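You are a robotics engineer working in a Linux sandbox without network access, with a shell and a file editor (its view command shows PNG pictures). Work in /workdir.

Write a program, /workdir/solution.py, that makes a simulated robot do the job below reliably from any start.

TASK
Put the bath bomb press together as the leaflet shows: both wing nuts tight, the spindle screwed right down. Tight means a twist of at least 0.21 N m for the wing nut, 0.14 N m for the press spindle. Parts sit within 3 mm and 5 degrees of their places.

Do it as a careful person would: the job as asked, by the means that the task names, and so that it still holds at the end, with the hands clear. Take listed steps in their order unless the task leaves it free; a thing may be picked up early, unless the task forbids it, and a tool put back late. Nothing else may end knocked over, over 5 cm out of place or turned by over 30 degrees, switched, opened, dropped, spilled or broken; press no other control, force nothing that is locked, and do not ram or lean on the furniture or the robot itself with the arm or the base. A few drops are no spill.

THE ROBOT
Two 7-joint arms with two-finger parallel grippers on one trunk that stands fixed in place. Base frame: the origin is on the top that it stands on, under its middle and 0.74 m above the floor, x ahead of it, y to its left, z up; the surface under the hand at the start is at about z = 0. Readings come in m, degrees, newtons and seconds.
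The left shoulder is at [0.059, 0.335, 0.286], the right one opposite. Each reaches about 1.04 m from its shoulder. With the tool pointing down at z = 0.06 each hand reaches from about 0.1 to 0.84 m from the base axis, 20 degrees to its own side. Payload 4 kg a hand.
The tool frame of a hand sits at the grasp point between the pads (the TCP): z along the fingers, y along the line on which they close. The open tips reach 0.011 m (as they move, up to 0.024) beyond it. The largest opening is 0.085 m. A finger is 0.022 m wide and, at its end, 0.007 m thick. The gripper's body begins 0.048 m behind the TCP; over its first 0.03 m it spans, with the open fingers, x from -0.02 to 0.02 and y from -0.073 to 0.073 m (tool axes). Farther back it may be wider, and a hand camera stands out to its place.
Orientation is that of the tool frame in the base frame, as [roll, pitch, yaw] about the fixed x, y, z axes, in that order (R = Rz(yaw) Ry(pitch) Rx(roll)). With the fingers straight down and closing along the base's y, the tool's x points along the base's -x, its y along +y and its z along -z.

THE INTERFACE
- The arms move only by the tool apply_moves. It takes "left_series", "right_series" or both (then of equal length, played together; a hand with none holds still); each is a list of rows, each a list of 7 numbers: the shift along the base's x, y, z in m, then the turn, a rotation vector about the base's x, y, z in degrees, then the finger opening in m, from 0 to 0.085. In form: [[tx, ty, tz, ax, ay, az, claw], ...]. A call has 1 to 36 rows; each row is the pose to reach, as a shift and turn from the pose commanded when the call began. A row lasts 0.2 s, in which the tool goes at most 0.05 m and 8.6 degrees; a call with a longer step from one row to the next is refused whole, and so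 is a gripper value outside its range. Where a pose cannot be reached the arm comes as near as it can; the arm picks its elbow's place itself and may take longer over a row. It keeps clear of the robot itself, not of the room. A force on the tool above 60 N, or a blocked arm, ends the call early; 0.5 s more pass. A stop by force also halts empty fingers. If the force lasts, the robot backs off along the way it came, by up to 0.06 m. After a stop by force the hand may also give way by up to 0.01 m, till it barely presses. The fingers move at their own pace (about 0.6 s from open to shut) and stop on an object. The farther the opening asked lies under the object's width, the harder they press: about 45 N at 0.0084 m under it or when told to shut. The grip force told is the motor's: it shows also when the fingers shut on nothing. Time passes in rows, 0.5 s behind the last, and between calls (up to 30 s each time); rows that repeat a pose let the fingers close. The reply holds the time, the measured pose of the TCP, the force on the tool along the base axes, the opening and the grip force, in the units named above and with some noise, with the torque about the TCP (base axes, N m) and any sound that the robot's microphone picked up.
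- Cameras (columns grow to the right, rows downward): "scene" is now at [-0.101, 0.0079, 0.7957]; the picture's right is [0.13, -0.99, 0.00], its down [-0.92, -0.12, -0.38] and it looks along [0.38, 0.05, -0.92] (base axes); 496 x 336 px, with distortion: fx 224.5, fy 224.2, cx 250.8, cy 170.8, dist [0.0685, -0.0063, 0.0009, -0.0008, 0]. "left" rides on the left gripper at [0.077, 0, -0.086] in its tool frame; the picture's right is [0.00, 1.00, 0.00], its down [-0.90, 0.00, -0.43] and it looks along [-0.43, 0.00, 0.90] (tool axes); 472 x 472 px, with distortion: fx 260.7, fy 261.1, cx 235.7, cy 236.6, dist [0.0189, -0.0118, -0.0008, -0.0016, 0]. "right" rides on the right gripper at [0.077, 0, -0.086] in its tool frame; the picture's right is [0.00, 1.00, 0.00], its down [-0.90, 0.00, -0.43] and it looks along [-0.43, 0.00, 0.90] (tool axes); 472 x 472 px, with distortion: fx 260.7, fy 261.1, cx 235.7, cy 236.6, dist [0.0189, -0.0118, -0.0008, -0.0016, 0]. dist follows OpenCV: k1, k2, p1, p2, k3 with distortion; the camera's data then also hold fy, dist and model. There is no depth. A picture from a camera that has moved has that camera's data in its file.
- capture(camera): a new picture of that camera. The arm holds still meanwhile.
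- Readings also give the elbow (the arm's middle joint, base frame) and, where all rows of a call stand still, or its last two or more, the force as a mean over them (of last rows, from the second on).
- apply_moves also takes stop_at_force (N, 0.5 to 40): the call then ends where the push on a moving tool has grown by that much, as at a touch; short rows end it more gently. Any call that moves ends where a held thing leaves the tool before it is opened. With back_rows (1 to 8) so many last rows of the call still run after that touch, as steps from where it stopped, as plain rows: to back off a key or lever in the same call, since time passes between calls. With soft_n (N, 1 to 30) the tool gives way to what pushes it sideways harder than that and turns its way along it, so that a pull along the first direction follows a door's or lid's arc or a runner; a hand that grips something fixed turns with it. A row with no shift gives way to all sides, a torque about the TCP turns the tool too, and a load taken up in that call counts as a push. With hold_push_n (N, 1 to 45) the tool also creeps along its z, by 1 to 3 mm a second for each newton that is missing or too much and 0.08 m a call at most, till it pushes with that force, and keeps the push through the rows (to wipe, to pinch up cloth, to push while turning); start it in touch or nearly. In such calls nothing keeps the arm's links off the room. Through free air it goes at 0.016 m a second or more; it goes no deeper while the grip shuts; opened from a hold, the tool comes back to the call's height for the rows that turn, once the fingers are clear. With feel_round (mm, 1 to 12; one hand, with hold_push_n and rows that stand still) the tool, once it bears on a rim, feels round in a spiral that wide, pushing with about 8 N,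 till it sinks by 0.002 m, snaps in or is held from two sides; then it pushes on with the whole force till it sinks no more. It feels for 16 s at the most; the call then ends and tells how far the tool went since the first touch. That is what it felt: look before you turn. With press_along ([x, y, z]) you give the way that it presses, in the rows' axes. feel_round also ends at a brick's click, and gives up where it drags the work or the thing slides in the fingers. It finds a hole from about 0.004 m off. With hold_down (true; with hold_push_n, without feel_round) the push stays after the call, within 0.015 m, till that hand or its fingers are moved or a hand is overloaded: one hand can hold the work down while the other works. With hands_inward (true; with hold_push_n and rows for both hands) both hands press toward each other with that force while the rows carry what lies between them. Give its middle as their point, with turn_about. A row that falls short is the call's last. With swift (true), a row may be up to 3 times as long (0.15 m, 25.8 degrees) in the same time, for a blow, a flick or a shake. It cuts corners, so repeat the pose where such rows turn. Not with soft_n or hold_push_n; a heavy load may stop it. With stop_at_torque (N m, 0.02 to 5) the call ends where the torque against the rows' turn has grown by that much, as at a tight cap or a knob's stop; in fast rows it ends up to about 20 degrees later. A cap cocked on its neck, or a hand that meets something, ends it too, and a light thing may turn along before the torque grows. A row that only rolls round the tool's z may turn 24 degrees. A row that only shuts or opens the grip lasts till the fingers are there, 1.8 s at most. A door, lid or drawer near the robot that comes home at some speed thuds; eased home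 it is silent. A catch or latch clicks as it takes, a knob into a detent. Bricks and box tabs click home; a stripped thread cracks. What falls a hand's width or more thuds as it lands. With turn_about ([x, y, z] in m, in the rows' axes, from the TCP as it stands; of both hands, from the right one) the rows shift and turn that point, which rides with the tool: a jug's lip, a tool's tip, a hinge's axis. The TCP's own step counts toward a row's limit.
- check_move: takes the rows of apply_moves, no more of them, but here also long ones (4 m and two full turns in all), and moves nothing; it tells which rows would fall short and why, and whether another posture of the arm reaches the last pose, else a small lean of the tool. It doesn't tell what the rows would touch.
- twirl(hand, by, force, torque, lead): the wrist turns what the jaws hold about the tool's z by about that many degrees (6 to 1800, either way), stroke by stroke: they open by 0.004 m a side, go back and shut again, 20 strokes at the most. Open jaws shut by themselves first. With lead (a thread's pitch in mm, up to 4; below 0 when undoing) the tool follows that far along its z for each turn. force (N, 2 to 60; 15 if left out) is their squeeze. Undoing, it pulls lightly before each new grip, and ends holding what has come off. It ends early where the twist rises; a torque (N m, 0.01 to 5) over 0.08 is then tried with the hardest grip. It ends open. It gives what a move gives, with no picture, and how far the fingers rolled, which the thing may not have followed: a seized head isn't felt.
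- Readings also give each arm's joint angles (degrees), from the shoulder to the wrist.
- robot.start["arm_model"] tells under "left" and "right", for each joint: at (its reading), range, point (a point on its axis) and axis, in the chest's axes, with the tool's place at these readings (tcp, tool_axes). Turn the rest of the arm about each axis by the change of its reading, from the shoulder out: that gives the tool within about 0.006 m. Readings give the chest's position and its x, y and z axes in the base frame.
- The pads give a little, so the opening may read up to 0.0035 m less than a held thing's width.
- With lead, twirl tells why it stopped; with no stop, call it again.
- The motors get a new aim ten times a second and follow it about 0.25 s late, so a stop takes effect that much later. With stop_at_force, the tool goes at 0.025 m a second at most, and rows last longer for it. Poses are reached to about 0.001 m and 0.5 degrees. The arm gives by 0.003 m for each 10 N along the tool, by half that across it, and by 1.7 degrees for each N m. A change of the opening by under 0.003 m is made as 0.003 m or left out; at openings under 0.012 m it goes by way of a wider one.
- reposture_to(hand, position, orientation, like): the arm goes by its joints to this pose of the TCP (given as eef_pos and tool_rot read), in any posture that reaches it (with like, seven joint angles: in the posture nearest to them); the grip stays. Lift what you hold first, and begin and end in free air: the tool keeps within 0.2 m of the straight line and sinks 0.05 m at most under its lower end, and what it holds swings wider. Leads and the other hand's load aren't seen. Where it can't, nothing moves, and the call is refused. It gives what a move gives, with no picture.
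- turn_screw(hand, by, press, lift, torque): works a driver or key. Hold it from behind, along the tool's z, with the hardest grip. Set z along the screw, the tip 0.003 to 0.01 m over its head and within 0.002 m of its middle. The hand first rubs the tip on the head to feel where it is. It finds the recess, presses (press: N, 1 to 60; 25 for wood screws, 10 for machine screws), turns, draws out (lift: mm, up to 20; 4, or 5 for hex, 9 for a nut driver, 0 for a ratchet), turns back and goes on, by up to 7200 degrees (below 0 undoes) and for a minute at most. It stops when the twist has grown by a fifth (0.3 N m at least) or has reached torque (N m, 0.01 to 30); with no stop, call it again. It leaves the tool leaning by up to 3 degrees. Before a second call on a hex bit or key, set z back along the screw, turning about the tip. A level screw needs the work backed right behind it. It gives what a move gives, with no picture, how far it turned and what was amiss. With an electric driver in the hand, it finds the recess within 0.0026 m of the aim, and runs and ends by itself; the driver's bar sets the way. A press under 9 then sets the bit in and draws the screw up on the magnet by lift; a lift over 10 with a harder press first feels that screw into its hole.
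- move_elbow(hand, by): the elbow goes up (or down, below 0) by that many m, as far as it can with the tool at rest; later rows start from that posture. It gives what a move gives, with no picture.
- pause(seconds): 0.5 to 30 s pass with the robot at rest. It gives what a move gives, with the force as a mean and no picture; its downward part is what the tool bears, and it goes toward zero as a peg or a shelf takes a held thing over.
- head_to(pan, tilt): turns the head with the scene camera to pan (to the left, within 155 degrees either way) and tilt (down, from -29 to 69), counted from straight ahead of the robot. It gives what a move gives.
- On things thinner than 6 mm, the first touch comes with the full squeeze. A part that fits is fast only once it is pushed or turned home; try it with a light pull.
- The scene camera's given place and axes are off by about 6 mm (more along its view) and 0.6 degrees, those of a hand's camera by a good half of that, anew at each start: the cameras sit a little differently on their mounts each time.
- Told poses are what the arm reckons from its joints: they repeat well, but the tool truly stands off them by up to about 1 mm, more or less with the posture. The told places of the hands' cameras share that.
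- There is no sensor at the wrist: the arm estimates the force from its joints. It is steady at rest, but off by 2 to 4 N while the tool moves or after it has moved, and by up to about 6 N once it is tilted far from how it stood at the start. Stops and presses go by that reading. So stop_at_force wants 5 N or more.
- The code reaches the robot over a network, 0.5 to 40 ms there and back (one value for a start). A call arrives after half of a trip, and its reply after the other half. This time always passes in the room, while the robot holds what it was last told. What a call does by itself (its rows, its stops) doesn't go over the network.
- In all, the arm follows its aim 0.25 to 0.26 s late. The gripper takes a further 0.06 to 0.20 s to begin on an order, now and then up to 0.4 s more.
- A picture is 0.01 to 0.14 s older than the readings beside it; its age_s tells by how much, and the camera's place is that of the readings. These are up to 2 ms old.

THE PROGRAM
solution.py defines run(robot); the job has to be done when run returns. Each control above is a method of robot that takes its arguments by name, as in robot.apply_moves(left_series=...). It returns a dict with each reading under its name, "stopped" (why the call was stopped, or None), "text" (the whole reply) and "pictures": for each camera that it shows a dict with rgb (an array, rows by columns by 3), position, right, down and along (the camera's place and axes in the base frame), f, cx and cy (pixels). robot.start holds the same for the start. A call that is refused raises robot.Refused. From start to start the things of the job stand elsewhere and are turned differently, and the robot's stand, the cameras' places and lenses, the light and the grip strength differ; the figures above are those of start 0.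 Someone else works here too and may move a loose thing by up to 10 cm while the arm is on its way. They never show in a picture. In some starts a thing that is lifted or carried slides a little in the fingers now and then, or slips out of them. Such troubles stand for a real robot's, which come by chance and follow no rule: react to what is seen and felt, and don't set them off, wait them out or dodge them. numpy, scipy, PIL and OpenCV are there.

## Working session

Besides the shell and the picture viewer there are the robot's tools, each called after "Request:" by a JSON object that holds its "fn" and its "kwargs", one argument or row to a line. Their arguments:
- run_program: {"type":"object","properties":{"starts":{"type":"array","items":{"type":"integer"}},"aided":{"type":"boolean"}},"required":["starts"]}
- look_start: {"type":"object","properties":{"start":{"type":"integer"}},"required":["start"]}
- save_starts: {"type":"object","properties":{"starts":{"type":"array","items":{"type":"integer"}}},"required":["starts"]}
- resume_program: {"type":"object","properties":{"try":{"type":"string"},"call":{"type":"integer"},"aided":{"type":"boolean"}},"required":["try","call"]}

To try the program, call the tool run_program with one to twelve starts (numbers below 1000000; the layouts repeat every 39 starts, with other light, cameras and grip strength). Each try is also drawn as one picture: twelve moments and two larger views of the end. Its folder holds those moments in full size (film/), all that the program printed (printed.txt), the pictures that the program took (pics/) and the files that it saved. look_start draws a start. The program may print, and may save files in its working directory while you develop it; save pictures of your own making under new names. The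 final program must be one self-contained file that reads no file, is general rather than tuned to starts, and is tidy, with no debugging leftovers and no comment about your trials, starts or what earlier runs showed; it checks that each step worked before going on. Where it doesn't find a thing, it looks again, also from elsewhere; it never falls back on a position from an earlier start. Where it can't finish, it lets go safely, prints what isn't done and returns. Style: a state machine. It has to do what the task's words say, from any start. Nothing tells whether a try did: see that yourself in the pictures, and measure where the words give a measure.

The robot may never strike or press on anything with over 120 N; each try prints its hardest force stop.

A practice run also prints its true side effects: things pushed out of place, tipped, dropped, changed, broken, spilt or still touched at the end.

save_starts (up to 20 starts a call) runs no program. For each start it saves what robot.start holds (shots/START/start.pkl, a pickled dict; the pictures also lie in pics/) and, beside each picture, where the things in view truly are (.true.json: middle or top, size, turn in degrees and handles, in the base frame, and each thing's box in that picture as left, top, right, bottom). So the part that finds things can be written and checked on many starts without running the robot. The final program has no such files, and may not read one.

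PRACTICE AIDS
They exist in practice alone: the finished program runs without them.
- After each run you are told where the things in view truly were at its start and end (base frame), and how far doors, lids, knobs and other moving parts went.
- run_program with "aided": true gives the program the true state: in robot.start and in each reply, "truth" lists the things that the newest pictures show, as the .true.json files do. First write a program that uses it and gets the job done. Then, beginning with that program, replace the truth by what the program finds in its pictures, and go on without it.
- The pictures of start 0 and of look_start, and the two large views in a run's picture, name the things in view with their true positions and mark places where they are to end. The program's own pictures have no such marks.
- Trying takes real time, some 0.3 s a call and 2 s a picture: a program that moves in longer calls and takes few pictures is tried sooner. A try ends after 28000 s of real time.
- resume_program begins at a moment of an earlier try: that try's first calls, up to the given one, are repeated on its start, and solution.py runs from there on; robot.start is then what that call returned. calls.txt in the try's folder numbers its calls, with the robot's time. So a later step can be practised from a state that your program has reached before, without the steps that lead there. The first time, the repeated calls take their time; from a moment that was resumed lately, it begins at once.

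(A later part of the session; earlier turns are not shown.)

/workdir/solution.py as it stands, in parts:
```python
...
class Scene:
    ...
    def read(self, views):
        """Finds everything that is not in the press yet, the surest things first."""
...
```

```bash
cd /workdir && cat dev/build.py dev/devtools.py dev/show.py dev/tplan.py
```

```text
import sys,glob
parts=[open(f).read() for f in sorted(glob.glob('/workdir/src/*.py'))]
src='\n\n'.join(parts)
if len(sys.argv)>1:
    src+='\n\n'+open('/workdir/dev/devtools.py').read()
    for f in sys.argv[1:]:
        src+='\n\n'+(open(f).read() if f.endswith('.py') else f)
open('/workdir/solution.py','w').write(src)
import pickle, time, os, sys, traceback
np.set_printoptions(precision=2,suppress=True,linewidth=200)
_print=print
def print(*a,**k):
    if not os.path.exists('log.pkl'): return _print(*a,**k)
    with open('dev.txt','a') as f: _print(*a,file=f)
NAMES={'base':'press base','leaflet':'leaflet','bar board':'bar and nut board','die board':'die and spring board','riser ring':'riser ring','lower die':'lower die','sleeve':'mould sleeve','upper die':'upper die','spring':'return spring','platen':'press platen','cross bar':'cross bar','wing nut':'wing nut','spindle':'press spindle'}
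class Recorder:
    """dev only: streams every reply to log.pkl"""
    def __init__(s, robot, n=0):
        s.robot=robot; s.Refused=robot.Refused; s.n=n; s.start=robot.start; s.f=open('log.pkl','wb'); s.truth=robot.start.get('truth'); s.pics=[]
        pickle.dump(('start',{},s.start,n),s.f)
    def __getattr__(s,name):
        def f(**kw):
            s.n+=1
            try: r=getattr(s.robot,name)(**kw)
            except s.Refused as e: r=str(e); print('    REFUSED',name,r[:200])
            pickle.dump((name,kw,r,s.n),s.f); s.f.flush()
            if isinstance(r,str): raise s.Refused(r)
            if name=='capture': s.truth=r.get('truth'); s.pics.append(s.n)
            elif name=='check_move':
                if 'short' in r['text']: print('    CHECK',s.n,r['text'][r['text'].find('(row'):][:130].replace('(1 is at the shoulder)',''))
            elif r.get('stopped') and 'as much as was asked' not in r['stopped']: print('    stop',s.n,str(r['stopped'])[:140])
            if 'sound' in r and r['sound']: print('    SOUND',s.n,r['sound'])
            if name=='reposture_to': print('    DETOUR')
            return r
        return f
VERBOSE_OFF=False
def find(truth,name): return [t for t in truth or [] if t['name']==name]
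def devdraw(view,items,size=300,others=()):
    im=np.clip(view.rgb[:,:,::-1]*175,0,255).astype(np.uint8)
    pts=[view.project(sh.outline(p,view,others)[0]) for sh,p in items]
    a=np.concatenate(pts+[view.project(items[0][1][:3,3])[None]]); c=(a.min(0)+a.max(0))/2; crop=int(np.clip((a.max(0)-a.min(0)).max()*1.25,70,472))
    x0,y0=np.clip(c-crop/2,0,view.size-crop).astype(int); S=size/crop
    im=cv2.resize(im[y0:y0+crop,x0:x0+crop],(size,size),interpolation=cv2.INTER_CUBIC)
    for k,q in enumerate(pts):
        for u in q: cv2.circle(im,tuple(np.round(((u-[x0,y0]+.5)*S-.5)*8).astype(int)),6,[(0,0,255),(0,255,0)][k%2],-1,cv2.LINE_AA,3)
    return im
class DevJob(Job):
    def enter(self,state):
        r=self.rig.robot; name=state.__name__
        print(f"[{r.n} t={self.rig.readings['time_s']:.0f} cpu={time.process_time():.0f}] {self.step} {name} {self.part.name if self.part else ''}",flush=True)
        self.checkpoint(name)
        if getattr(self,'until',None)==(self.step,name): return None
        nxt=state()
        if name=='survey':
            sc=self.scene
            print('   ',[(t.name[:6],None if t.pose is None else (*t.middle.round().astype(int).tolist(),round(tilt_of(t.pose)))) for t in [sc.leaflet,sc.base,sc.bar_board,sc.die_board,*sc.parts]])
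        if name=='locate' and self.plan and nxt==self.approach:
            p=self.plan; print(f'    plan {p.arm.side} cost {p.cost:.1f} w {p.grasps.width:.0f} lean {lean_of(p.tool):.0f} yaw {lean_and_yaw(p.tool)[1]:.0f} to {p.site.anchor.name} {p.site.in_press}')
        return nxt
    def checkpoint(self,name):
        r=self.rig.robot; self.rig.robot=None; rd=self.rig.readings; self.rig.readings={k:v for k,v in rd.items() if k!='pictures'}
        class P(pickle.Pickler):
            def persistent_id(s,o):
                if isinstance(o,(Shape,Kind)):
                    for k,v in globals().items():
                        if v is o: return k
                    for k,v in KINDS.items():
                        if v is o: return 'KINDS[%r]'%k
                if isinstance(o,type) and o.__module__==Job.__module__: return o.__name__
        os.makedirs('cp',exist_ok=True)
        try:
            with open(f'cp/{r.n:04d}_{self.step}_{name}.pkl','wb') as f: P(f).dump((name,self.__dict__))
        finally: self.rig.robot=r; self.rig.readings=rd
    def note(self,what,*w):
        if len(w)==4 and isinstance(w[3],list) and isinstance(w[3][0],View):
            merit,a,b,views=w; sh={'base':BASE,'block':BLOCK_FACE,'guide':what=='guide' and self.scene.part(self.part.kind.guide).shape}.get(what) or self.part.shape
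            d=carry(b,sh.middle)-carry(a,sh.middle); o=f'    {what} {merit:.2f} moved {d} turned {turn_of(b[:3,:3]@a[:3,:3].T)}'
            if what=='seen':
                T=find(self.rig.robot.truth,NAMES[self.part.name])
                if T: u=min(T,key=lambda u:np.linalg.norm(carry(b,sh.middle)-1000*np.array(u['centre']))); o+=f' | vs truth {carry(b,sh.middle)-1000*np.array(u["centre"])} tilt {tilt_of(b):.1f}/{u["tilt"]}'
            print(o)
            os.makedirs('fits',exist_ok=True); others=[] if what=='held' else [s for s in self.scene.standing({'base':self.scene.base,'block':self.scene.bar_board,'guide':what=='guide' and self.scene.part(self.part.kind.guide)}.get(what) or self.part)]
            cv2.imwrite(f'fits/{self.rig.robot.n:04d}_{what}.jpg',np.hstack([devdraw(v,[(sh,b)],others=others) for v in views]))
        else: print('   ',what,*[round(x,2) if isinstance(x,float) else x for x in w])
def load_checkpoint(path):
    class U(pickle.Unpickler):
        def persistent_load(s,k): return eval(k,globals())
    return U(open(path,'rb')).load()
def dev_job(robot,cls=None,resume=None):
    cls=cls or DevJob
    if not resume: job=cls(Recorder(robot)); return job,job.survey
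    name,d=load_checkpoint(resume); job=cls.__new__(cls); job.__dict__.update(d)
    job.rig.robot=Recorder(robot,int(os.path.basename(resume)[:4]))
    if 'left_eef_pos' in robot.start: job.rig.readings=robot.start
    return job,getattr(job,name)
def dev_loop(job,state):
    while state:
        job.states+=1
        if job.states>getattr(job,'most',MOST_STATES) and job.held is None: state=job.finish
        try: state=job.enter(state)
        except Setback as e: print('    SETBACK',e); job.trouble=str(e); state=job.recover if state!=job.finish else None
def run(robot):
    job,state=dev_job(robot); job.most=45; dev_loop(job,state)
import sys,re,glob
# show.py RUN [from_step] : compact dev log
run=sys.argv[1]; lo=int(sys.argv[2]) if len(sys.argv)>2 else 0; hi=int(sys.argv[3]) if len(sys.argv)>3 else 99
for d in sorted(glob.glob(f'/workdir/runs/{run}*')):
    if '_start' in run and not d.endswith(run): continue
    print('==',d.split('/')[-1]); step=0; o=''
    for l in open(d+'/dev.txt'):
        m=re.match(r'\[(\d+) t=(\d+) cpu=(\d+)\] (\d+) (\w+) ?(.*)',l)
        if m:
            step=int(m[4])
            if lo<=step<=hi and m[5]!='choose':
                o+=(f'\n{step} {m[6]} [{m[1]} t{m[2]}]' if m[5] in('locate','survey') else f' |{m[5][:4]}{m[1]}')
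        elif lo<=step<=hi and not l.startswith("    [('"):
            l=re.sub(r'\s+',' ',l.strip()).replace('[ ','[').replace(' ]',']'); l=re.sub(r'(-?\d+\.\d)\d+',r'\1',l) if not l.startswith(('seen','held','base','guide')) else l[:10]+re.sub(r'(-?\d+\.\d)\d+',r'\1',l[10:])
            if '-v' not in sys.argv: l=re.sub(r' turned \[.*?\]','',l) if not l.startswith('held') else l; l=re.sub(r'moved \[.*?\] \| ','',l)
            o+=' '+l.replace('moved ','').replace('vs truth ','e').replace('tilt ','t')[:150]
    print(o)
# offline: plan every step of every layout from the true poses
exec(open('/workdir/dev/load.py').read())
class Fake:
    Refused=Exception
    def __init__(s,k): s.start=pickle.load(open(f'/workdir/shots/{k}/start.pkl','rb'))
SIGN=int(os.environ.get('SIGN',1))
def true_job(k):
    job=Job(Fake(k)); sc=job.scene; th=[]
    for f in glob.glob(f'/workdir/shots/{k}/pics/*.true.json'):
        for t in json.load(open(f))['things']:
            if not any(t['name']==u['name'] and np.allclose(t['centre'],u['centre'],atol=.003) for u in th): th.append(t)
    for a in job.rig.arms: a.mount=MOUNT0
    for x in [sc.base,sc.leaflet,sc.bar_board,sc.die_board,*sc.parts]:
        T=find(th,NAMES[x.name])
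        if not T: continue
        t=T[0]; th.remove(t); R=turn(Z*t['yaw'])@turn(X*t['tilt']*SIGN)
        p=pose(1000*np.array(t['centre'])-R@x.shape.middle,R)
        if x.name=='wing nut' and t['tilt']>60:
            best=None
            for roll in (0,8,-8,15,-15,19,-19):
                q=p@spun(Z*roll); g=height_over(carry(q,x.shape.skin),sc.floors())
                if best is None or (best[0]<-1.2 and g>best[0]): best=(g,q)
            p=shifted(best[1],-Z*best[0])
        else:
            low=carry(p,x.shape.skin)[:,2].min(); p[2,3]+=(8 if t['foot_top_z'][0]>.0015 and t['foot_top_z'][0]<.01 else max(0,round(1000*t['foot_top_z'][0])))-low
        x.pose=x.squared(p) if isinstance(x,Part) else p
    return job
def play(job,steps):
    o=''
    for job.step in steps:
        try: job.choose()
        except Setback: o+=' ?'; job.part=next(p for p in job.scene.parts if p.name==STEPS[job.step][0] and not p.in_press)
        for rep in range(5 if job.part.pose is not None else 0):
            p=job.plan_onward(job.part) or job.plan_aside()
            if p is None:
                q=plan_push(job.rig.arms,job.part,job.scene.solids(job.part)); o+=f' {job.part.name[:4]}:'+('push' if q else 'NONE')
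                if not q: break
                job.part.pose=shifted(job.part.pose,.85*(q[2]-q[1])[:3,3]); continue
            i=next(berths(p.arm,p.held,p.grasps.width,p.site,job.scene.solids(job.part)))[1]; place=p.site.anchor.pose@p.site.places[i]
            if p.cost>12 or lean_of(p.tool)>20 or not p.site.in_press: o+=f' {job.part.name[:4]}:{p.arm.side[0]}{p.cost:.0f}/w{p.grasps.width:.0f}/{lean_of(p.tool):.0f}>{lean_of(place@inverse(p.held)):.0f}'+('' if p.site.in_press else p.site.anchor.name[:3])
            if p.site.in_press: break
            if tilt_of(place)<35: place=job.scene.rested(job.part,about(place[:3,3],turn_of(swing_onto(place[:3,2],Z)))@place)
            job.part.pose=place
        kind=job.part.kind; job.part.pose=job.seat; job.part.in_press=True
    return o
if __name__=='__main__':
  for k in map(int,sys.argv[1:]):
    job=true_job(k); t0=time.time(); _print(f'{k}:',play(job,range(len(STEPS))),f'{time.time()-t0:.0f}s',flush=True)
```

```bash
cd /workdir && ls; python3 dev/build.py pass && python3 -c "import ast;ast.parse(open('solution.py').read())" && wc solution.py
```

```text
dev
pics
runs
shots
solution.py
src
start0
  2192  12816 106846 solution.py
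```

Request:
{"fn": "run_program", "kwargs": {
  "starts": [1,16,2],
  "aided": true
}}

```text
start 1: the program ran to its end; ended at 1075 s after 722 calls; force stops 0; side effects: none; picture: runs/020_start1/film.png
truly, at the start (base frame, m): press base middle [0.186, 0.032, 0.085], turned 11.0 degrees; riser ring middle [0.169, 0.203, 0.015], turned -92.0 degrees; lower die middle [0.175, 0.363, 0.027], turned -92.0 degrees; mould sleeve middle [0.305, 0.214, 0.039], turned -38.0 degrees; upper die middle [0.186, 0.292, 0.032], turned 142.0 degrees; press platen middle [0.208, -0.275, 0.024], turned -65.0 degrees; cross bar middle [0.266, -0.247, 0.029], turned -65.0 degrees; return spring middle [0.265, 0.279, 0.059], turned -92.0 degrees; return spring middle [0.268, 0.354, 0.059], turned -92.0 degrees; press spindle middle [0.34, -0.257, 0.046], turned -146.0 degrees; wing nut middle [0.335, -0.084, 0.007], turned -164.0 degrees; wing nut middle [0.34, -0.174, 0.007], turned 153.0 degrees; leaflet middle [0.519, 0.018, 0.133], turned -87.0 degrees; bar and nut board middle [0.262, -0.249, 0.021], turned -65.0 degrees; die and spring board middle [0.22, 0.281, 0.018], turned -92.0 degrees
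truly, at the end (base frame, m): press base middle [0.19, 0.027, 0.085], turned 7.0 degrees; riser ring middle [0.19, 0.027, 0.023], turned -107.0 degrees; mould sleeve middle [0.191, 0.027, 0.061], turned -84.0 degrees; upper die middle [0.192, 0.027, 0.092], turned 140.0 degrees; press platen middle [0.189, 0.028, 0.122], turned 7.0 degrees; cross bar middle [0.189, 0.026, 0.151], turned -173.0 degrees; return spring middle [0.255, 0.053, 0.067], turned -104.0 degrees; return spring middle [0.121, 0.018, 0.067], turned -145.0 degrees; press spindle middle [0.304, -0.243, 0.022], turned 75.0 degrees; wing nut middle [0.335, -0.084, 0.007], turned -164.0 degrees; wing nut middle [0.12, 0.018, 0.166], turned -180.0 degrees; die and spring board middle [0.221, 0.28, 0.018], turned -92.0 degrees; bar and nut board middle [0.262, -0.249, 0.021], turned -65.0 degrees

start 16: the program ran to its end; ended at 988 s after 672 calls; force stops 0; side effects: none; picture: runs/020_start16/film.png
truly, at the start (base frame, m): press base middle [0.271, -0.017, 0.085], turned -39.0 degrees; riser ring middle [0.209, 0.16, 0.015], turned -88.0 degrees; lower die middle [0.207, 0.35, 0.027], turned 173.0 degrees; mould sleeve middle [0.341, 0.174, 0.039], turned 40.0 degrees; upper die middle [0.206, 0.24, 0.032], turned -88.0 degrees; press platen middle [0.192, -0.313, 0.024], turned -87.0 degrees; cross bar middle [0.257, -0.31, 0.029], turned -87.0 degrees; return spring middle [0.299, 0.243, 0.059], turned -88.0 degrees; return spring middle [0.296, 0.318, 0.059], turned -88.0 degrees; press spindle middle [0.345, -0.35, 0.021], turned 69.0 degrees; wing nut middle [0.31, -0.221, 0.017], turned -87.0 degrees; wing nut middle [0.314, -0.286, 0.017], turned -87.0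 degrees; leaflet middle [0.532, -0.063, 0.133], turned -91.0 degrees; bar and nut board middle [0.252, -0.31, 0.021], turned -87.0 degrees
truly, at the end (base frame, m): press base middle [0.271, -0.017, 0.085], turned -39.0 degrees; riser ring middle [0.27, -0.017, 0.023], turned -98.0 degrees; mould sleeve middle [0.271, -0.017, 0.061], turned 55.0 degrees; upper die middle [0.271, -0.017, 0.092], turned -50.0 degrees; press platen middle [0.272, -0.017, 0.122], turned -39.0 degrees; cross bar middle [0.272, -0.017, 0.151], turned -40.0 degrees; return spring middle [0.216, 0.027, 0.067], turned -71.0 degrees; return spring middle [0.34, -0.054, 0.067], turned -85.0 degrees; press spindle middle [0.345, -0.35, 0.021], turned 69.0 degrees; wing nut middle [0.325, -0.061, 0.166], turned -58.0 degrees; wing nut middle [0.314, -0.286, 0.017], turned -87.0 degrees; bar and nut board middle [0.252, -0.31, 0.021], turned -87.0 degrees; die and spring board middle [0.276, 0.255, 0.018], turned -123.0 degrees

start 2: the program ran to its end; ended at 1113 s after 769 calls; force stops 0; side effects: none; picture: runs/020_start2/film.png
truly, at the start (base frame, m): press base middle [0.248, 0.138, 0.085], turned 2.0 degrees; riser ring middle [0.24, 0.306, 0.012], turned 105.0 degrees; lower die middle [0.405, 0.523, 0.024], turned 129.0 degrees; mould sleeve middle [0.444, 0.312, 0.035], turned 137.0 degrees; upper die middle [0.273, 0.406, 0.032], turned -78.0 degrees; press platen middle [0.208, -0.075, 0.024], turned -104.0 degrees; cross bar middle [0.271, -0.091, 0.029], turned -104.0 degrees; return spring middle [0.364, 0.426, 0.059], turned -78.0 degrees; press spindle middle [0.453, -0.141, 0.021], turned -2.0 degrees; wing nut middle [0.384, -0.038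, 0.007], turned 107.0 degrees; wing nut middle [0.332, -0.086, 0.017], turned -104.0 degrees; bar and nut board middle [0.266, -0.09, 0.021], turned -104.0 degrees; leaflet middle [0.623, 0.117, 0.133], turned -90.0 degrees; die and spring board middle [0.32, 0.416, 0.018], turned -78.0 degrees
truly, at the end (base frame, m): press base middle [0.248, 0.138, 0.085], turned 2.0 degrees; riser ring middle [0.248, 0.138, 0.023], turned 116.0 degrees; mould sleeve middle [0.248, 0.14, 0.061], turned -172.0 degrees; upper die middle [0.249, 0.141, 0.092], turned -110.0 degrees; press platen middle [0.249, 0.138, 0.122], turned -177.0 degrees; cross bar middle [0.248, 0.139, 0.151], turned -178.0 degrees; return spring middle [0.319, 0.141, 0.067], turned -24.0 degrees; press spindle middle [0.453, -0.141, 0.021], turned -2.0 degrees; wing nut middle [0.384, -0.038, 0.007], turned 107.0 degrees; wing nut middle [0.178, 0.135, 0.166], turned 120.0 degrees; die and spring board middle [0.32, 0.416, 0.018], turned -78.0 degrees
```

```bash
cd /workdir && python3 dev/show.py 020_start16 | cut -c1-1800
```

```text
== 020_start16

0  [0 t0]
0 riser ring [34 t41] seen 0.60 e[0.0 -0.4 -1.2] t0.0/0 plan right cost 4.2 w 58 lean 0 yaw 92 to base True |appr41 seen 0.54 e[-0.0 -0.3 -1.2] t0.0/0 |gras44 at [0.1 -0.2 0.0] gripped 58.0 19.0 [0.4 0. 1.6] |carr49 held 0.70 [0.4 -0.0 -1.4] turned [-0.0 0.4 0.] held 0.74 [0.1 0.0 -0.2] turned [0.0 0.5 -0.] base 0.75 [-1.4 0.6 -0.4] |inse56 inserted 0.7 [-0.1 0.1] [0.5 1.2 8.9] |rele62 |veri64 base 0.69 [0.1 0.1 -0.1] seen 0.53 e[0. 1.0 0.5] t1.1/0
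1 lower die [70 t106] seen 0.52 e[-0.2 -0.1 -2.0] t0.0/0 plan right cost 5.4 w 48 lean 0 yaw -53 to base True |appr76 seen 0.63 e[-0.7 0.8 -2.1] t0.1/0 |gras79 at [0.6 0.3 0.5] gripped 46.4 20.6 [-0.9 1.2 1.6] |carr84 held 0.55 [1.5 0.1 -2.3] turned [0.1 -0.5 0.] held 0.68 [0.9 0.0 -1.6] turned [0.0 -0.4 -0.] base 0.54 [0.3 -0.5 -0.4] |inse90 inserted 2.5 [0.4 0.3] [2.4 -0.4 2.2] |rele92 |veri94 base 0.57 [0.2 0.1 -0.1] seen 0.67 e[0.1 -0.4 -0.5] t1.0/0
2 sleeve [100 t142] seen 0.56 e[-0.0 0.4 -1.4] t0.0/0 plan left cost 2.0 w 56 lean 0 yaw -95 to base True |appr109 seen 0.56 e[-0.1 0.3 -1.2] t0.1/0 |gras112 at [-0.1 0.2 -0.3] gripped 54.4 20.9 [2.7 0.9 1.1] |carr117 held 0.76 [0.3 -0.0 -1.6] turned [-0.3 0.1 0.] held 0.77 [0.1 0. -0.1] turned [-0.0 0.0 0.] base 0.59 [0.4 -0.0 0.0] guide 0.67 [0.0 -0.2 -0.0] |inse124 inserted 1.5 [0.4 -0.6] [-0.2 3.4 9.3] |rele126 |veri128 base 0.60 [-0.0 -0.0 0.0] seen 0.45 e[0.7 -0.4 -0.1] t0.3/0
3 upper die [134 t183] seen 0.43 e[0.3 -0.5 -1.6] t0.0/0 plan right cost 3.2 w 18 lean 0 yaw 63 to base True |appr142 seen 0.37 e[-0.2 -0.4 -1.5] t0.0/0 |gras145 at [0.2 0.2 -0.2] gripped 18.0 18.3 [2.1 0.5 1.6] |carr150 held 0.59 [0.8 -0.1 -1.8] turned [0.0 -0.9 0.] held 0.74 [-0.0 0.1 0.1] turned [0.1 -0.0 0.] base 0.58 [-0.8 0.4 -0.0] guide 0.65 [0.3 -0.0 -0.4] |inse156 inserted 1.2 [0.4 0.9] [-0.8 -0.3 8.9] |rele158 |veri160 base 0.65 [0.0 0.0 -0.3] seen 0.59 e[0.5 0.1 -0.2] t0.8/0
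4 spring [166 t223] seen 0.47 e[4.4 -2.5 -1.2] t6.9/0 plan left cost 7.7 w 20 lean 7 yaw 11 to base True |appr174 seen 0.34 e[4.3 -1.5 -1.2] t6.9/0 |gras177 at [-0.0 0.2 -0.1] gripped 18.8 18.0 [2.5 -2.2 1.4] |carr182 held 0.62 [0.7 0.0 0.4] turned [0. -0.2 -0.] held 0.74 [3.3 0.6 12.2] turned [0.6 1.0 -0.5] base 0.69 [0.6 0.5 -0.1] |inse188 inserted 63.3 [1.0 -0.2] [2.7 -3.2 1.3] stop 192 stopped in row 2 (left hand): it sank and bears again, or is held from two sides; the commanded pose is now the measured one felt [9.9 2.9 55.4] inserted 54.5 [10.2 2.4] [1.4 -1.5 0.4] felt [22.3 7.1 -26.0] inserted -8.2 [12.1 4.1] [1.3 0. 0.1] |rele195 |veri197 base 0.79 [0.2 -0.8 0.3] seen 0.29 e[-12.6 -8.4 -1.5] t1.5/0
5 spring [203 t282] seen 0.30 e[-4.5 0.2 -10.6] t0.0/0 seen 0.36 e[-1.1 -2.8 -1.3] t3.3/0 plan left cost 6.7 w 20 lean 10 yaw 3 to base True |appr218 seen 0.43 e[-0.1 -1.6 -1.3] t3.3/0 |gras223 at [0.0 0.5 0.1] gripped 19.6 17.3 [1.7 -0.5 -0.2] |carr228 held 0.73 [-5.4 -0.2 1.1] turned [-0.1 -8.4 -0.0] held 0.66 [2.8 -0.6 4.4] turned [-0.3 9.4 0.2] base 0.71 [-0.2 -0.3 -0.5] |inse234 inserted 102.9 [0.1 0.2] [1.3 -1. -0.2] felt [-2.8 1.2 23.3] inserted -0.0 [-2.2 0.5] [-2.9 -0.5 2.4] |rele242 |veri244 base 0.75 [0.2 -0.3 0.7] seen 0.53 e[0.9 0.2 -0.5] t0.2/0
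6 platen [250 t349] seen 0.76 e[0.3 0.0 -1.0] t0.0/0 plan left cost 5.4 w 40 lean 0 yaw -87 to base True |appr256 seen 0.79 e[0.3 -0.7 -0.9] t0.0/0 |gras260 at [0.8 -0.1 0.3] gripped 40.0 18.2 [1.5 0. -0.9] |carr265 held 0.59 [-0.2 0.0 -0.5] turned [0.0 0.6 0.0] held 0.55 [-0.0 -0.1 0.4] turned [-0.0 0.2 -0.1] base 0.72 [-0.0 0.5 0.7] |inse271 inserted -1.1 [-0.1 -0.6] [0.4 -0.4 0.7] |rele273 |veri275 base 0.70 [-0.1 -0.5 0.4] seen 0.68 e[0.9 -0.7 -0.7] t0.6/0
7 cross bar [281 t385] seen 0.82 e[0.2 0.3 -1.1] t0.0/0 plan left cost 3.6 w 30 lean 0 yaw -87 to base True |appr287 seen 0.83 e[0.2 0.1 -1.0] t0.0/0 |gras290 at [0.3 -0.2 0.3] gripped 30.0 19.4 [1.2 -0.8 -0.2] |carr295 held 0.84 [-0.0 -0.0 -1.2] turned [-0.0 -0.0 -0.0] held 0.88 [0.0 0. -0.1] turned [-0.0 -0.3 -0.0] base 0.76 [0.0 -0.0 -0.2] |inse301 inserted 0.3 [0.3 -0.2] [-0.1 1. 5.3] |rele307 |veri309 base 0.80 [0.1 0.1 -0.5] seen 0.68 e[0.4 -0.5 -0.5] t0.3/0
8 wing nut [315 t418] seen 0.50 e[0.2 -0.0 -0.1] t0.0/0 plan left cost 4.7 w 14 lean 0 yaw -87 to base True |appr321 seen 0.60 e[0.1 -0.9 -0.2] t0.0/0 |gras324 at [0.0 -0.4 -0.5] gripped 14.0 21.0 [1.7 -0.3 1.2] |carr329 held 0.48 [-0.4 0.0 0.0] turned [-0.0 0.1 0.0] held 0.49 [-0.2 -0.0 0.4] turned [-0.0 0.1 -0.0] base 0.80 [-0.1 0.5 0.3] |inse335 inserted -0.6 [-0.3 -0.3] [1.4 0.1 5.9] |scre338 stroke 180.2 5.5 12.8 [1.6 -3.2 1.2] twist -0.0 REFUSED apply_moves row 1 steps farther than a row can; nothing moved SETBACK apply_moves was refused: row 1 steps farther than a row can; nothing moved |reco341
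8 wing nut [342 t458]
8 wing nut [382 t503] seen 0.53 e[-0.0 -0.2 -1.1] t0.0/0 plan right cost 5.0 w 15 lean 0 yaw 0 to table False |appr389 seen 0.48 e[-0.8 -0.4 -1.1] t0.0/0 |gras394 at [0.8 0.1 0.3] gripped 4.8 1.5 [2.2 2.3 3.7]
8 wing nut [400 t552] seen 0.63 e[-0.0 -0.2 -0.3] t0.0/0 plan right cost 5.1 w 15 lean 0 yaw 30 to table False |appr409 seen 0.52 e[-0.5 -0.3 -0.3] t0.0/0 |gras414 at [0.2 0.0 -0.5] gripped 6.8 1.1 [1. 1.7 4.3]
8 wing nut [420 t588] seen 0.51 e[-0.2 -0.4 -0.5] t0.0/0 plan left cost 2.9 w 14 lean 0 yaw 21 to table True |appr428 seen 0.58 e[-0.0 -0.3 -0.5] t0.0/0 |gras431 at [-0.3 -0.2 0.5] gripped 14.0 18.5 [0.2 -1.3 -1.4] |scre435 stroke 180.3 4.3 13.2 [-0.6 2.2 0.3] twist 0.0 stroke 179.7 3.9 13.2 [-0.2 1.8 -0.7] twist 0.0 stroke 180.1 3.4 13.2 [0.6 -1.5 -2.7] twist 0.0 stroke 180.1 2.9 13.2 [0.8 -0.5 -0.1] twist 0.0 stroke 180.1 2.3 12.8 [-0.1 -0.2 1.1] twist 0.0 stop 456 stopped in row 11 (left hand): the torque grew by the amount asked; the commanded pose is now the measured one stroke 78.0 2.1 12.8 [0.6 -1.1 0.2] twist 0.0 stroke 101.8 1.9 13.2 [1. -0.4 0.8] twist 0.0 stroke 180.2 1.3 13.2 [3.5 0.7 0.9] twist 0.0 stop 467 stopped in row 12 (left hand): the torque grew by the amount asked; the commanded pose is now the measured one stroke 98.4 1.1 12.8 [2. 0.5 -0.1] twist -0.0 stroke 81.3 0.9 12.8 [1.2 -1.2 -1.1] twist 0.0 stroke 180.3 0.3 12.8 [1.5 -0.6 3.3] twist -0.0 stroke 180.1 -0.1 12.8 [1.1 -0.7 0.4] twist 0.0 stroke 179.6 -0.6 13.2 [2.5 -1.8 1.] twist 0.0 stop 486 stopped in row 9 (left hand): the torque grew by the amount asked; the commanded pose is now the measured one stroke 69.5 -0.8 13.2 [1.3 -0.3 -0.6] twist -0.0 stop 489 stopped in row 2 (left hand): the torque grew by the amount asked; the commanded pose is now the measured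 one stroke 3.7 -0.8 13.2 [0.7 -1.3 0.] twist -0.1 stop 492 stopped in row 3 (left hand): the torque grew by the amount asked; the commanded pose is now the measured one stroke 7.8 -0.8 13.2 [2.2 1.2 -0.1] twist -0.1 stop 495 stopped in row 3 (left hand): the torque grew by the amount asked; the commanded pose is now the measured one stroke 7.1 -0.8 12.8 [0. -0.6 -0.1] twist 0.0 stop 498 stopped in row 2 (left hand): the torque grew by t
8 wing nut [514 t764] seen 0.47 e[0.3 -0.3 -0.8] t0.0/0 plan left cost 4.4 w 33 lean 0 yaw 36 to table True |appr521 seen 0.41 e[0.3 -0.0 -0.8] t0.0/0 |gras524 at [-0.1 -0.3 0.3] gripped 32.8 19.0 [0.7 0.4 1.4] |scre528 stop 529 stopped in row 10 (left hand): the held thing left the tool; the commanded pose is now the measured one stroke 81.7 -0.5 22.8 [0. -0.1 1.] twist -0.0 SETBACK the wing nut does not get tight |reco532
8 wing nut [533 t787]
8 wing nut [573 t826] seen 0.44 e[0.2 -0.3 -0.6] t0.0/0 plan right cost 4.9 w 14 lean 0 yaw 127 to table True |appr579 seen 0.43 e[0.1 -0.4 -0.7] t0.0/0 |gras582 at [-0.2 -0.2 0.2] gripped 14.0 18.1 [0.8 2.1 1.3] |scre586 stop 587 stopped in row 5 (right hand): the torque grew by the amount asked; the commanded pose is now the measured one stroke 25.5 -0.3 13.2 [0.9 0.1 2.5] twist 0.2 stop 590 stopped in row 2 (right hand): the torque grew by the amount asked; the commanded pose is now the measured one stroke 4.1 -0.3 14.0 [1.8 0.5 0.7] twist 0.4 |veri592 base 0.78 [0.4 0.6 -0.0] seen 0.07 e[0.3 -0.6 -1.7] t0.2/0
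8 wing nut [598 t866] seen 0.50 e[0.0 -0.2 -0.7] t0.0/0 plan left cost 4.4 w 33 lean 0 yaw 32 to table True |appr606 seen 0.43 e[0.6 -0.4 -0.7] t0.0/0 |gras609 at [-0.1 -0.1 0.4] gripped 32.8 18.7 [0.1 -1.1 3.2] |scre613 stop 614 stopped in row 9 (left hand): the held thing left the tool; the commanded pose is now the measured one stroke 72.8 -0.5 22.8 [1.6 -1.2 -0.3] twist -0.0 SETBACK the wing nut does not get tight |reco617
8 wing nut [618 t897]
8 wing nut [652 t936] seen 0.48 e[0.3 -0.3 -0.7] t0.0/0 plan left cost 4.4 w 33 lean 0 yaw 33 to table True |appr658 seen 0.39 e[0.7 -0.2 -0.7] t0.0/0 |gras661 at [-0.1 -0.2 0.1] gripped 32.8 17.5 [-0.3 0.7 -0.5] |scre665 stop 666 stopped in row 9 (left hand): the held thing left the tool; the commanded pose is now the measured one stroke 75.2 -0.5 24.8 [0.1 -0.4 -0.6] twist -0.0 SETBACK the wing nut does not get tight |reco669 |fini670 Not done (the wing nut does not get tight): wing nut, wing nut, spindle
```

```bash
cd /workdir && python3 dev/show.py 020_start1 4 11 | sed 's/; the commanded pose is now the measured one//g; s/stopped in row/row/g; s/the torque grew by the amount asked/TQ/g' | cut -c1-1500; cat /tmp/c.py
```

```text
== 020_start1

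4 spring [167 t253] seen 0.38 e[-3.4 -2.2 -1.2] t4.7/0 plan left cost 7.4 w 20 lean 12 yaw 3 to base True |appr175 seen 0.39 e[-3.8 -2.7 -1.2] t4.6/0 |gras178 at [0.0 -0.1 0.1] gripped 19.6 23.7 [1.3 0. 1.] |carr183 held 0.58 [0.2 -0.0 0.0] turned [0.0 0.1 -0.0] held 0.66 [1.4 -0.4 8.4] turned [-0.2 2.2 0.2] base 0.49 [0.3 -0.1 -1.1] |inse189 inserted 128.4 [0. 0.0] [0.2 -0.4 -0.9] stop 192 row 2 (left hand): it sank and bears again, or is held from two sides felt [-0.4 -0.1 100.2] inserted 99.8 [0.2 -0.7] [0.7 -0.6 -0.9] felt [-3.4 1.4 19.7] inserted 0.7 [-2.6 1.2] [-6.2 3.2 1.4] |rele195 |veri197 base 0.43 [0.1 -0.4 0.9] seen 0.37 e[-0.1 0.4 -1.1] t0.3/0
5 spring [203 t305] seen 0.51 e[1.8 0.1 -1.4] t2.4/0 plan right cost 8.2 w 20 lean 2 yaw 98 to base True |appr211 seen 0.50 e[1.1 0.7 -1.4] t2.4/0 |gras214 at [0.2 -0.1 0.9] gripped 19.2 22.1 [-1. 0.9 -0.4] |carr219 held 0.65 [-10.0 0.1 9.1] turned [0.0 -20.0 0.1] held 0.56 [0.3 -0.0 0.1] turned [-0.0 0.0 -0.0] base 0.68 [-1.6 0.1 -0.2] |inse226 inserted 64.9 [-0.9 1.7] [-0.7 3.5 1.1] felt [-2.8 22.5 -9.1] inserted 0.5 [1.7 8.5] [2.1 0.8 -1.5] |rele230 |veri232 base 0.61 [4.0 -4.8 0.6] seen 0.21 e[2.2 -16.1 -0.9] t1.0/0
6 platen [238 t363] seen 0.60 e[-0.5 -0.5 -2.0] t0.0/0 plan left cost 4.3 w 40 lean 0 yaw -64 to base True |appr248 seen 0.58 e[-0.3 -0.7 -1.8] t0.0/0 |gras251 at [0.4 0.7 -0.4] gripped 39.5 23.0 [0.3 1.2 -1.3] |carr256 held 0.46 [-0.4 -0.1 -2.2] turned [0. 1.5 0.2] held 0.50 [0.7 -0.1 0.5] turned [-0.0 0. -0.1] base 0.60 [0.5 0.1 1.2] |inse262 inserted -0.9 [0.1 -0.0] [-0.4 0.2 1.8] |rele268 |veri270 base 0.52 [0.1 -0.2 -0.3] seen 0.49 e[-0.1 0.8 0.0] t1.2/0
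7 cross bar [276 t409] seen 0.74 e[0.2 -0.2 -2.0] t0.0/0 plan left cost 12.2 w 30 lean 15 yaw -64 to base True |appr282 seen 0.63 e[0.4 -0.1 -1.8] t0.0/0 |gras285 at [0.1 -0.5 0.6] gripped 30.1 25.4 [1.2 0.7 -0.8] |carr290 held 0.61 [0.9 0.0 -2.7] turned [0.0 0.1 -0.1] held 0.58 [0.4 -0.0 -0.7] turned [-0.0 -0.5 0.0] base 0.64 [-1.2 -0.1 -0.6] |inse297 inserted 2.3 [0.2 -0.7] [0.7 0.1 -3.6] |rele300 |veri302 base 0.58 [0.1 -0.6 0.4] seen 0.51 e[-0.5 -0.3 -0.9] t0.4/0
8 wing nut [308 t442] seen 0.49 e[0.4 -0.4 -0.0] t90.0/90 |nudg316
8 wing nut [328 t481] seen 0.58 e[-0.1 0.1 0.2] t111.7/116 plan right cost 40.8 w 33 lean 0 yaw -131 to base False |appr337 seen 0.43 e[-0.0 -0.0 0.2] t111.7/116 |gras341 at [0.0 0.3 -2.6] gripped 33.3 22.8 [0. 0.2 8.3] |carr346 held 0.59 [0.2 -0.1 1.2] turned [0.0 0.5 -0.2] held 0.68 [-0.2 -0.0 0.5] turned [0.0 0.4 -0.3] base 0.71 [1.3 0.2 0.] |inse353 inserted 1.0 [0.2 0.3] [-0.3 0.9 0.7] |rele355
8 wing nut [357 t523] seen 0.48 e[-0.1 0.3 -0.7] t0.0/0 plan left cost 2.9 w 14 lean 0 yaw 38 to base True |appr365 seen 0.62 e[0.5 0.2 -0.7] t0.0/0 |gras368 at [-0.0 -0.8 0.3] gripped 14.0 24.7 [0.8 -0.2 -1.] |carr373 held 0.31 [-0.9 -0.0 -1.3] turned [-0.0 0.0 -0.0] held 0.53 [-0.0 0.1 0.0] turned [0.0 -0.1 0.0] base 0.61 [-0.0 0.6 -0.4] |inse379 inserted 1.0 [-0.3 -0.0] [0.5 1.8 -0.8] |scre383 stroke 180.0 5.5 14.0 [-0.6 1.4 1.4] twist 0.0 stroke 180.3 5.0 12.9 [-2.4 -1. -1.7] twist 0.0 stroke 179.8 4.5 12.9 [-1.5 -0.4 -1.7] twist 0.0 stroke 180.2 4.0 13.3 [-1.3 -2. -0.6] twist -0.0 stroke 180.2 3.5 13.3 [-1.7 -1. 1.4] twist 0.0 stroke 179.5 3.0 13.3 [-3.4 -1.5 -2.4] twist 0.0 REFUSED apply_moves row 1 steps farther than a row can; nothing moved SETBACK apply_moves was refused: row 1 steps farther than a row can; nothing moved |reco406
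8 wing nut [407 t612] CHECK 424 (row 9: joint 1 at its end ; short by 0.0 m and 4.0 degrees; another posture of the arm reaches the last p CHECK 425 (row 10: joint 1 at its end ; short by 0.0 m and 8.0 degrees; another posture of the arm reaches the last CHECK 426 (row 11: joint 1 at its end ; short by 0.0 m and 8.0 degrees; another posture of the arm reaches the last CHECK 427 (row 13: joint 1 at its end ; short by 0.0 m and 2.0 degrees; another posture of the arm reaches the last CHECK 428 (row 14: joint 1 at its end ; short by 0.0 m and 5.0 degrees; another posture of the arm reaches the last DETOUR
8 wing nut [455 t663] seen 0.47 e[-0.1 -0.1 -0.6] t0.0/0 plan left cost 4.3 w 34 lean 0 yaw 0 to table False |appr461 seen 0.32 e[0.0 -0.4 -0.6] t0.0/0 |gras464 at [0.1 -0.0 -0.1] gripped 32.9 26.8 [2.2 2.3 -0.9] |scre468 stroke 180.2 1.7 32.9 [-3.2 5.1 -2.] twist 0.0 stroke 180.1 1.2 32.9 [-4.7 2. 1.3] twist 0.0 REFUSED apply_moves row 1 steps farther than a row can; nothing moved SETBACK apply_moves was refused: row 1 steps farther than a row can; nothing moved |reco475
8 wing nut [476 t718] DETOUR
8 wing nut [518 t764] seen 0.45 e[-0.2 -0.2 -0.7] t0.0/0 plan left cost 4.8 w 34 lean 0 yaw 0 to table False |appr524 seen 0.37 e[-0.0 -0.3 -0.7] t0.0/0 |gras527 at [0.0 -0.6 -0.2] gripped 32.9 26.4 [1.1 3.6 -0.9] |scre531 stroke 180.3 1.3 32.9 [-2.6 3.5 -1.1] twist 0.0 stroke 180.0 0.8 32.9 [-3.5 3.9 2.6] twist 0.0 REFUSED apply_moves row 1 steps farther than a row can; nothing moved SETBACK apply_moves was refused: row 1 steps farther than a row can; nothing moved |reco538
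8 wing nut [539 t822] DETOUR
8 wing nut [575 t864] seen 0.48 e[-0.4 -0.3 -2.1] t0.0/0 plan left cost 2.7 w 14 lean 0 yaw -92 to base True |appr581 seen 0.44 e[-0.2 0.0 -2.1] t0.0/0 |gras584 at [0.0 -0.5 0.4] gripped 14.0 26.3 [-0.7 1.2 -1.7] stop 589 row 3 (left hand): the held thing left the tool SETBACK the wing nut is not in the fingers |reco589
8 wing nut [591 t900]
8 wing nut [631 t943] seen 0.46 e[0.1 0.3 -2.2] t0.0/0 plan right cost 8.2 w 14 lean 0 yaw 95 to table True |appr637 seen 0.61 e[0.7 -0.1 -2.2] t0.0/0 |gras642 at [-0.1 -0.3 0.3] gripped 14.0 25.7 [-1.2 0.2 0.1] |scre646 stop 647 row 5 (right hand): TQ stroke 31.9 -0.9 14.0 [-1.3 -0.8 -1.] twist 0.0 stroke 147.9 -1.3 12.9 [-0.3 -0.2 0.2] twist 0.1 stroke 180.0 -1.8 13.3 [-3. 2.8 0.3] twist -0.1 stop 658 row 10 (right hand): TQ stroke 81.0 -2.0 13.3 [-0.3 1.1 -1.1] twist 0.0 stop 661 row 2 (right hand): TQ stroke 1.8 -2.0 13.3 [-1.6 0.4 -0.6] twist -0.1 stop 664 row 3 (right hand): TQ stroke 9.0 -2.0 13.3 [-0.2 1.2 -0.1] twist -0.1 stop 667 row 3 (right hand): TQ stroke 6.4 -2.1 13.3 [-1.8 -0.6 -1.7] twist -0.0 stop 670 row 3 (right hand): TQ stroke 6.4 -2.1 13.3 [-0.2 0.6 0.1] twist 0.0 stop 673 row 3 (right hand): TQ stroke 5.0 -2.1 12.9 [-0.3 0.8 -0.1] twist 0.0 stop 676 row 2 (right hand): TQ stroke 3.6 -2.1 12.9 [-0.6 -0.4 -1.5] twist -0.0 stop 679 row 3 (right hand): TQ stroke 5.3 -2.1 13.3 [1.7 -0.4 -0.7] twist 0.2 SETBACK the wing nut does not get tight |reco681
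8 wing nut [682 t1034] |fini722 Not done (the wing nut does not get tight): wing nut, wing nut, spindle
exec(open('/workdir/dev/load.py').read())
run,lo,hi=sys.argv[1],int(sys.argv[2]),int(sys.argv[3])
for n,k,r,i in readlog(f'runs/{run}/log.pkl'):
    if lo<=i<=hi and isinstance(r,dict) and 'left_eef_pos' in r:
        h='left' if 'left_series' in k or k.get('hand')=='left' else 'right'
        t=tool_of(r,h); l,y=lean_and_yaw(t)
        print(i,n,h,len(k.get(h+'_series',[])),t[:3,3].round(1),'z',t[:3,2],'yaw %.0f'%y,'J',r[h+'_joint angles'],'E',r[h+'_elbow'],'F',r[h+'_force'],'w',r[h+'_gripper_width'],str(r['stopped'])[:50])
    elif lo<=i<=hi: print(i,n)
```

```bash
cd /workdir && python3 dev/show.py 020_start2 4 11 | sed 's/; the commanded pose is now the measured one//g; s/stopped in row/row/g; s/the torque grew by the amount asked/TQ/g' | cut -c1-1300
```

```text
== 020_start2

4 spring [226 t312] seen 0.39 e[-0.0 -0.3 -1.6] t0.0/0 plan left cost 7.6 w 20 lean 0 yaw -40 to base True |appr234 seen 0.46 e[0.4 0.1 -1.6] t0.0/0 |gras237 at [0.3 0.2 0.3] gripped 19.2 16.8 [0.7 -2.2 -0.9] |carr242 held 0.77 [-1.2 0.2 4.2] turned [0.1 -2.0 0.0] held 0.67 [-4.9 -0.5 2.7] turned [-0.4 -10.1 -0.5] base 0.58 [0.7 0.2 -0.7] |inse248 inserted 13.0 [2.1 -3.1] [4.7 -4.6 0.3] felt [1.8 -3.4 9.5] inserted 9.5 [1.8 -3.4] [4.5 -5.8 0.3] felt [1.6 -3.9 6.6] inserted 6.6 [1.6 -3.9] [3.5 -2.3 0.5] SETBACK the spring did not go home |reco257 |carr257 held 0.72 [-14.2 0.7 4.7] turned [0.4 -20.0 0.9] held 0.71 [0.0 -0.0 0.0] turned [-0.0 -0. -0.0] base 0.61 [0.0 0.3 0.1] |inse264 stop 271 row 4 (left hand): the held thing left the tool inserted 5.1 [-0.6 -0.4] [0.8 -1.1 3.6] SETBACK the spring is not in the fingers |reco271 |veri272 base 0.74 [-0.6 0.0 1.2] seen 0.24 e[-9.7 -12.8 -0.1] t0.9/0
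5 spring [278 t407] seen 0.55 e[0.5 -0.3 -1.6] t0.0/0 plan left cost 5.6 w 20 lean 0 yaw 145 to base True |appr284 seen 0.34 e[-0.6 -0.9 -1.6] t0.0/0 |gras287 at [0.3 0.3 0.7] gripped 19.2 17.2 [1. -1.8 2.] |carr292 held 0.75 [-1.8 0.3 5.5] turned [0. -2.5 0.] held 0.64 [-0.4 0.2 -0.3] turned [0.1 0.3 0.] base 0.61 [-0.2 -0.8 -0.7] |inse298 inserted 103.6 [1.1 -0.7] [-0.1 -1. -0.3] felt [0.1 2.6 23.9] inserted 0.1 [-0.0 1.2] [3.5 2.4 1.] |rele302 |veri304 base 0.62 [-1.0 -0.2 -0.2] seen 0.46 e[-0.5 0.3 -1.9] t0.5/0
6 platen [310 t460] seen 0.69 e[-0.5 -0.7 -0.4] t0.0/0 plan left cost 3.1 w 40 lean 0 yaw -104 to base True |appr316 seen 0.80 e[-0.4 -0.9 -0.3] t0.0/0 |gras319 at [0.1 0.7 0.2] gripped 40.1 17.6 [0.4 -2.2 0.6] |carr324 held 0.53 [0.0 0.0 0.2] turned [0.0 -0.3 0.1] held 0.58 [-0.2 -0.0 -0.1] turned [-0.0 0.0 -0.1] base 0.61 [0.7 0.1 0.6] |inse330 inserted 0.4 [0.5 0.1] [-1.6 -0.1 5.7] |rele332 |veri334 base 0.63 [-0.2 0.3 0.2] seen 0.69 e[-0.2 -0.3 0.0] t0.2/0
7 cross bar [340 t492] seen 0.81 e[0.0 -0.2 -0.2] t0.0/0 plan right cost 1.8 w 30 lean 0 yaw 76 to base True |appr348 seen 0.83 e[0.0 -0.0 -0.2] t0.0/0 |gras351 at [0.0 0.4 -0.3] gripped 30.0 19.3 [0.5 0.5 1.4] |carr356 held 0.84 [0.0 0.0 -0.5] turned [-0.0 -0.1 0.3] held 0.73 [-0.0 0. -0.0] turned [0.0 -0.0 -0.] base 0.68 [0.3 0.3 0.2] |inse362 inserted 1.0 [-0.5 -0.] [-1.3 -1.9 6.] |rele366 |veri368 base 0.77 [-0.1 -0.3 -0.7] seen 0.74 e[-0.2 -0.4 0.1] t0.3/0
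8 wing nut [374 t529] seen 0.55 e[0.1 -0.3 0.6] t0.0/0 plan right cost 3.4 w 14 lean 0 yaw -104 to base True |appr380 seen 0.44 e[0.3 -0.8 0.6] t0.0/0 |gras383 at [-0.1 0.5 -0.0] gripped 13.9 19.4 [-0.8 0.3 0.9] |carr388 held 0.37 [-0.8 -0.3 -0.4] turned [-0.1 0.1 -0.0] held 0.46 [1.0 -0.4 0.2] turned [0.0 -13.9 2.2] base 0.73 [0.0 -0.1 0.4] |inse396 inserted 0.7 [0.8 -0.7] [0.8 -4.2 7.1] |scre400 stroke 180.1 5.5 13.2 [1.9 -3.8 7.1] twist 0.0 REFUSED apply_moves row 1 steps farther than a row can; nothing moved SETBACK apply_moves was refused: row 1 steps farther than a row can; nothing moved |reco403
8 wing nut [404 t571]
8 wing nut [448 t618] seen 0.60 e[0.3 0.3 -0.4] t0.0/0 plan right cost 6.7 w 33 lean 0 yaw 91 to table True |appr454 seen 0.52 e[0.2 -0.0 -0.4] t0.0/0 |gras459 at [0.2 0.2 -0.2] gripped 32.9 17.8 [0. 0.3 0.6] |scre463 stroke 180.3 5.0 32.9 [2.1 3. 1.4] twist 0.0 stroke 179.8 4.5 32.9 [2.5 1.2 3.6] twist 0.0 stroke 179.8 4.0 32.9 [3.1 1.1 1.7] twist 0.1 stroke 180.3 3.5 32.9 [2.5 1.8 2.4] twist 0.0 stroke 179.8 3.0 32.9 [1.3 0.6 0.6] twist -0.1 stroke 180.5 2.5 32.9 [2.2 0.2 0.8] twist -0.0 stroke 179.9 2.0 32.9 [2.6 1.7 0.6] twist 0.1 stroke 179.7 1.5 32.9 [-0.2 0.3 0.3] twist -0.0 stroke 180.3 1.0 32.9 [2.3 0. 0.5] twist 0.1 stroke 179.3 0.5 32.9 [0. 0.2 -0.4] twist 0.0 stroke 180.4 0.0 32.9 [0.2 0.8 0.2] twist 0.0 stop 508 row 9 (right hand): the held thing left the tool stroke 74.2 -0.1 23.3 [-0.3 -0.8 0.3] twist 0.0 SETBACK the wing nut does not get tight |reco511
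8 wing nut [512 t766]
8 wing nut [547 t804] seen 0.56 e[0.0 0.0 0.7] t0.0/0 plan left cost 5.8 w 33 lean 0 yaw 84 to table True |appr553 seen 0.47 e[0.2 0.8 0.7] t0.0/0 |gras556 at [0.2 -0.0 0.3] gripped 32.9 17.3 [0.5 -1. 0.8] |scre560 stop 561 row 10 (left hand): the held thing left the tool stroke 77.1 0.6 22.8 [0.3 -3. 0.3] twist 0.0 SETBACK the wing nut does not get tight |reco564
8 wing nut [565 t836]
8 wing nut [605 t875] seen 0.60 e[0.6 0.0 0.5] t0.0/0 plan left cost 5.8 w 33 lean 0 yaw 84 to table True |appr611 seen 0.44 e[0.2 0.9 0.5] t0.0/0 |gras614 at [0.0 -0.2 -0.2] gripped 32.9 18.3 [2. -0.6 2.] |scre618 stop 619 row 8 (left hand): the held thing left the tool stroke 66.6 0.6 22.8 [2.7 -1.8 0.3] twist 0.0 SETBACK the wing nut does not get tight |reco622
8 wing nut [623 t914]
8 wing nut [663 t953] seen 0.63 e[0.3 0.3 -0.0] t0.0/0 plan left cost 8.0 w 14 lean 0 yaw -9 to table True |appr669 seen 0.68 e[0.8 0.1 -0.0] t0.0/0 |gras672 at [-0.1 -0.0 0.3] gripped 13.9 19.5 [1.4 -0.2 0.8] |scre676 stop 677 row 6 (left hand): TQ stroke 42.9 0.7 13.2 [2.3 -1.4 -0.8] twist -0.0 stop 680 row 2 (left hand): TQ stroke 2.4 0.7 13.2 [1.7 -1. -0.1] twist -0.0 stop 683 row 3 (left hand): TQ stroke 8.6 0.6 13.2 [1. -3.2 1.7] twist -0.0 stop 686 row 3 (left hand): TQ stroke 6.7 0.6 12.7 [1.2 -2.5 0.] twist -0.0 stop 689 row 2 (left hand): TQ stroke 4.0 0.6 12.7 [1. -0.7 -1.1] twist 0.0 stop 692 row 2 (left hand): TQ stroke 3.5 0.6 13.2 [2.4 -2.8 -0.6] twist -0.0 stop 695 row 3 (left hand): TQ stroke 8.8 0.6 13.9 [-0.1 -1.2 0.1] twist 0.3 |veri697 base 0.72 [1.1 -0.5 -0.7] seen 0.14 e[0.0 0.3 -1.5] t0.8/0
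8 wing nut [703 t1017] seen 0.50 e[0.2 0.3 -0.7] t0.0/0 plan left cost 6.0 w 33 lean 0 yaw 30 to table True |appr709 seen 0.46 e[0.5 0.3 -0.7] t0.0/0 |gras712 at [0.0 0.9 0.0] gripped 32.9 17.8 [2.5 -0.3 -1.1] |scre716 stop 717 row 10 (left hand): the held thing left the tool stroke 79.5 0.6 23.3 [-1.1 -1.3 -0.4] twist -0.0 SETBACK the wing nut does not get tight |reco720
8 wing nut [721 t1037]
8 wing nut [755 t1073] seen 0.46 e[0.2 0.8 -1.0] t0.0/0 plan right cost 6.4 w 34 lean 0 yaw 30 to table False |appr761 seen 0.46 e[0.4 0.1 -1.0] t0.0/0 |fini767 Not done (the wing nut does not get tight): wing nut, wing nut, spindle
```

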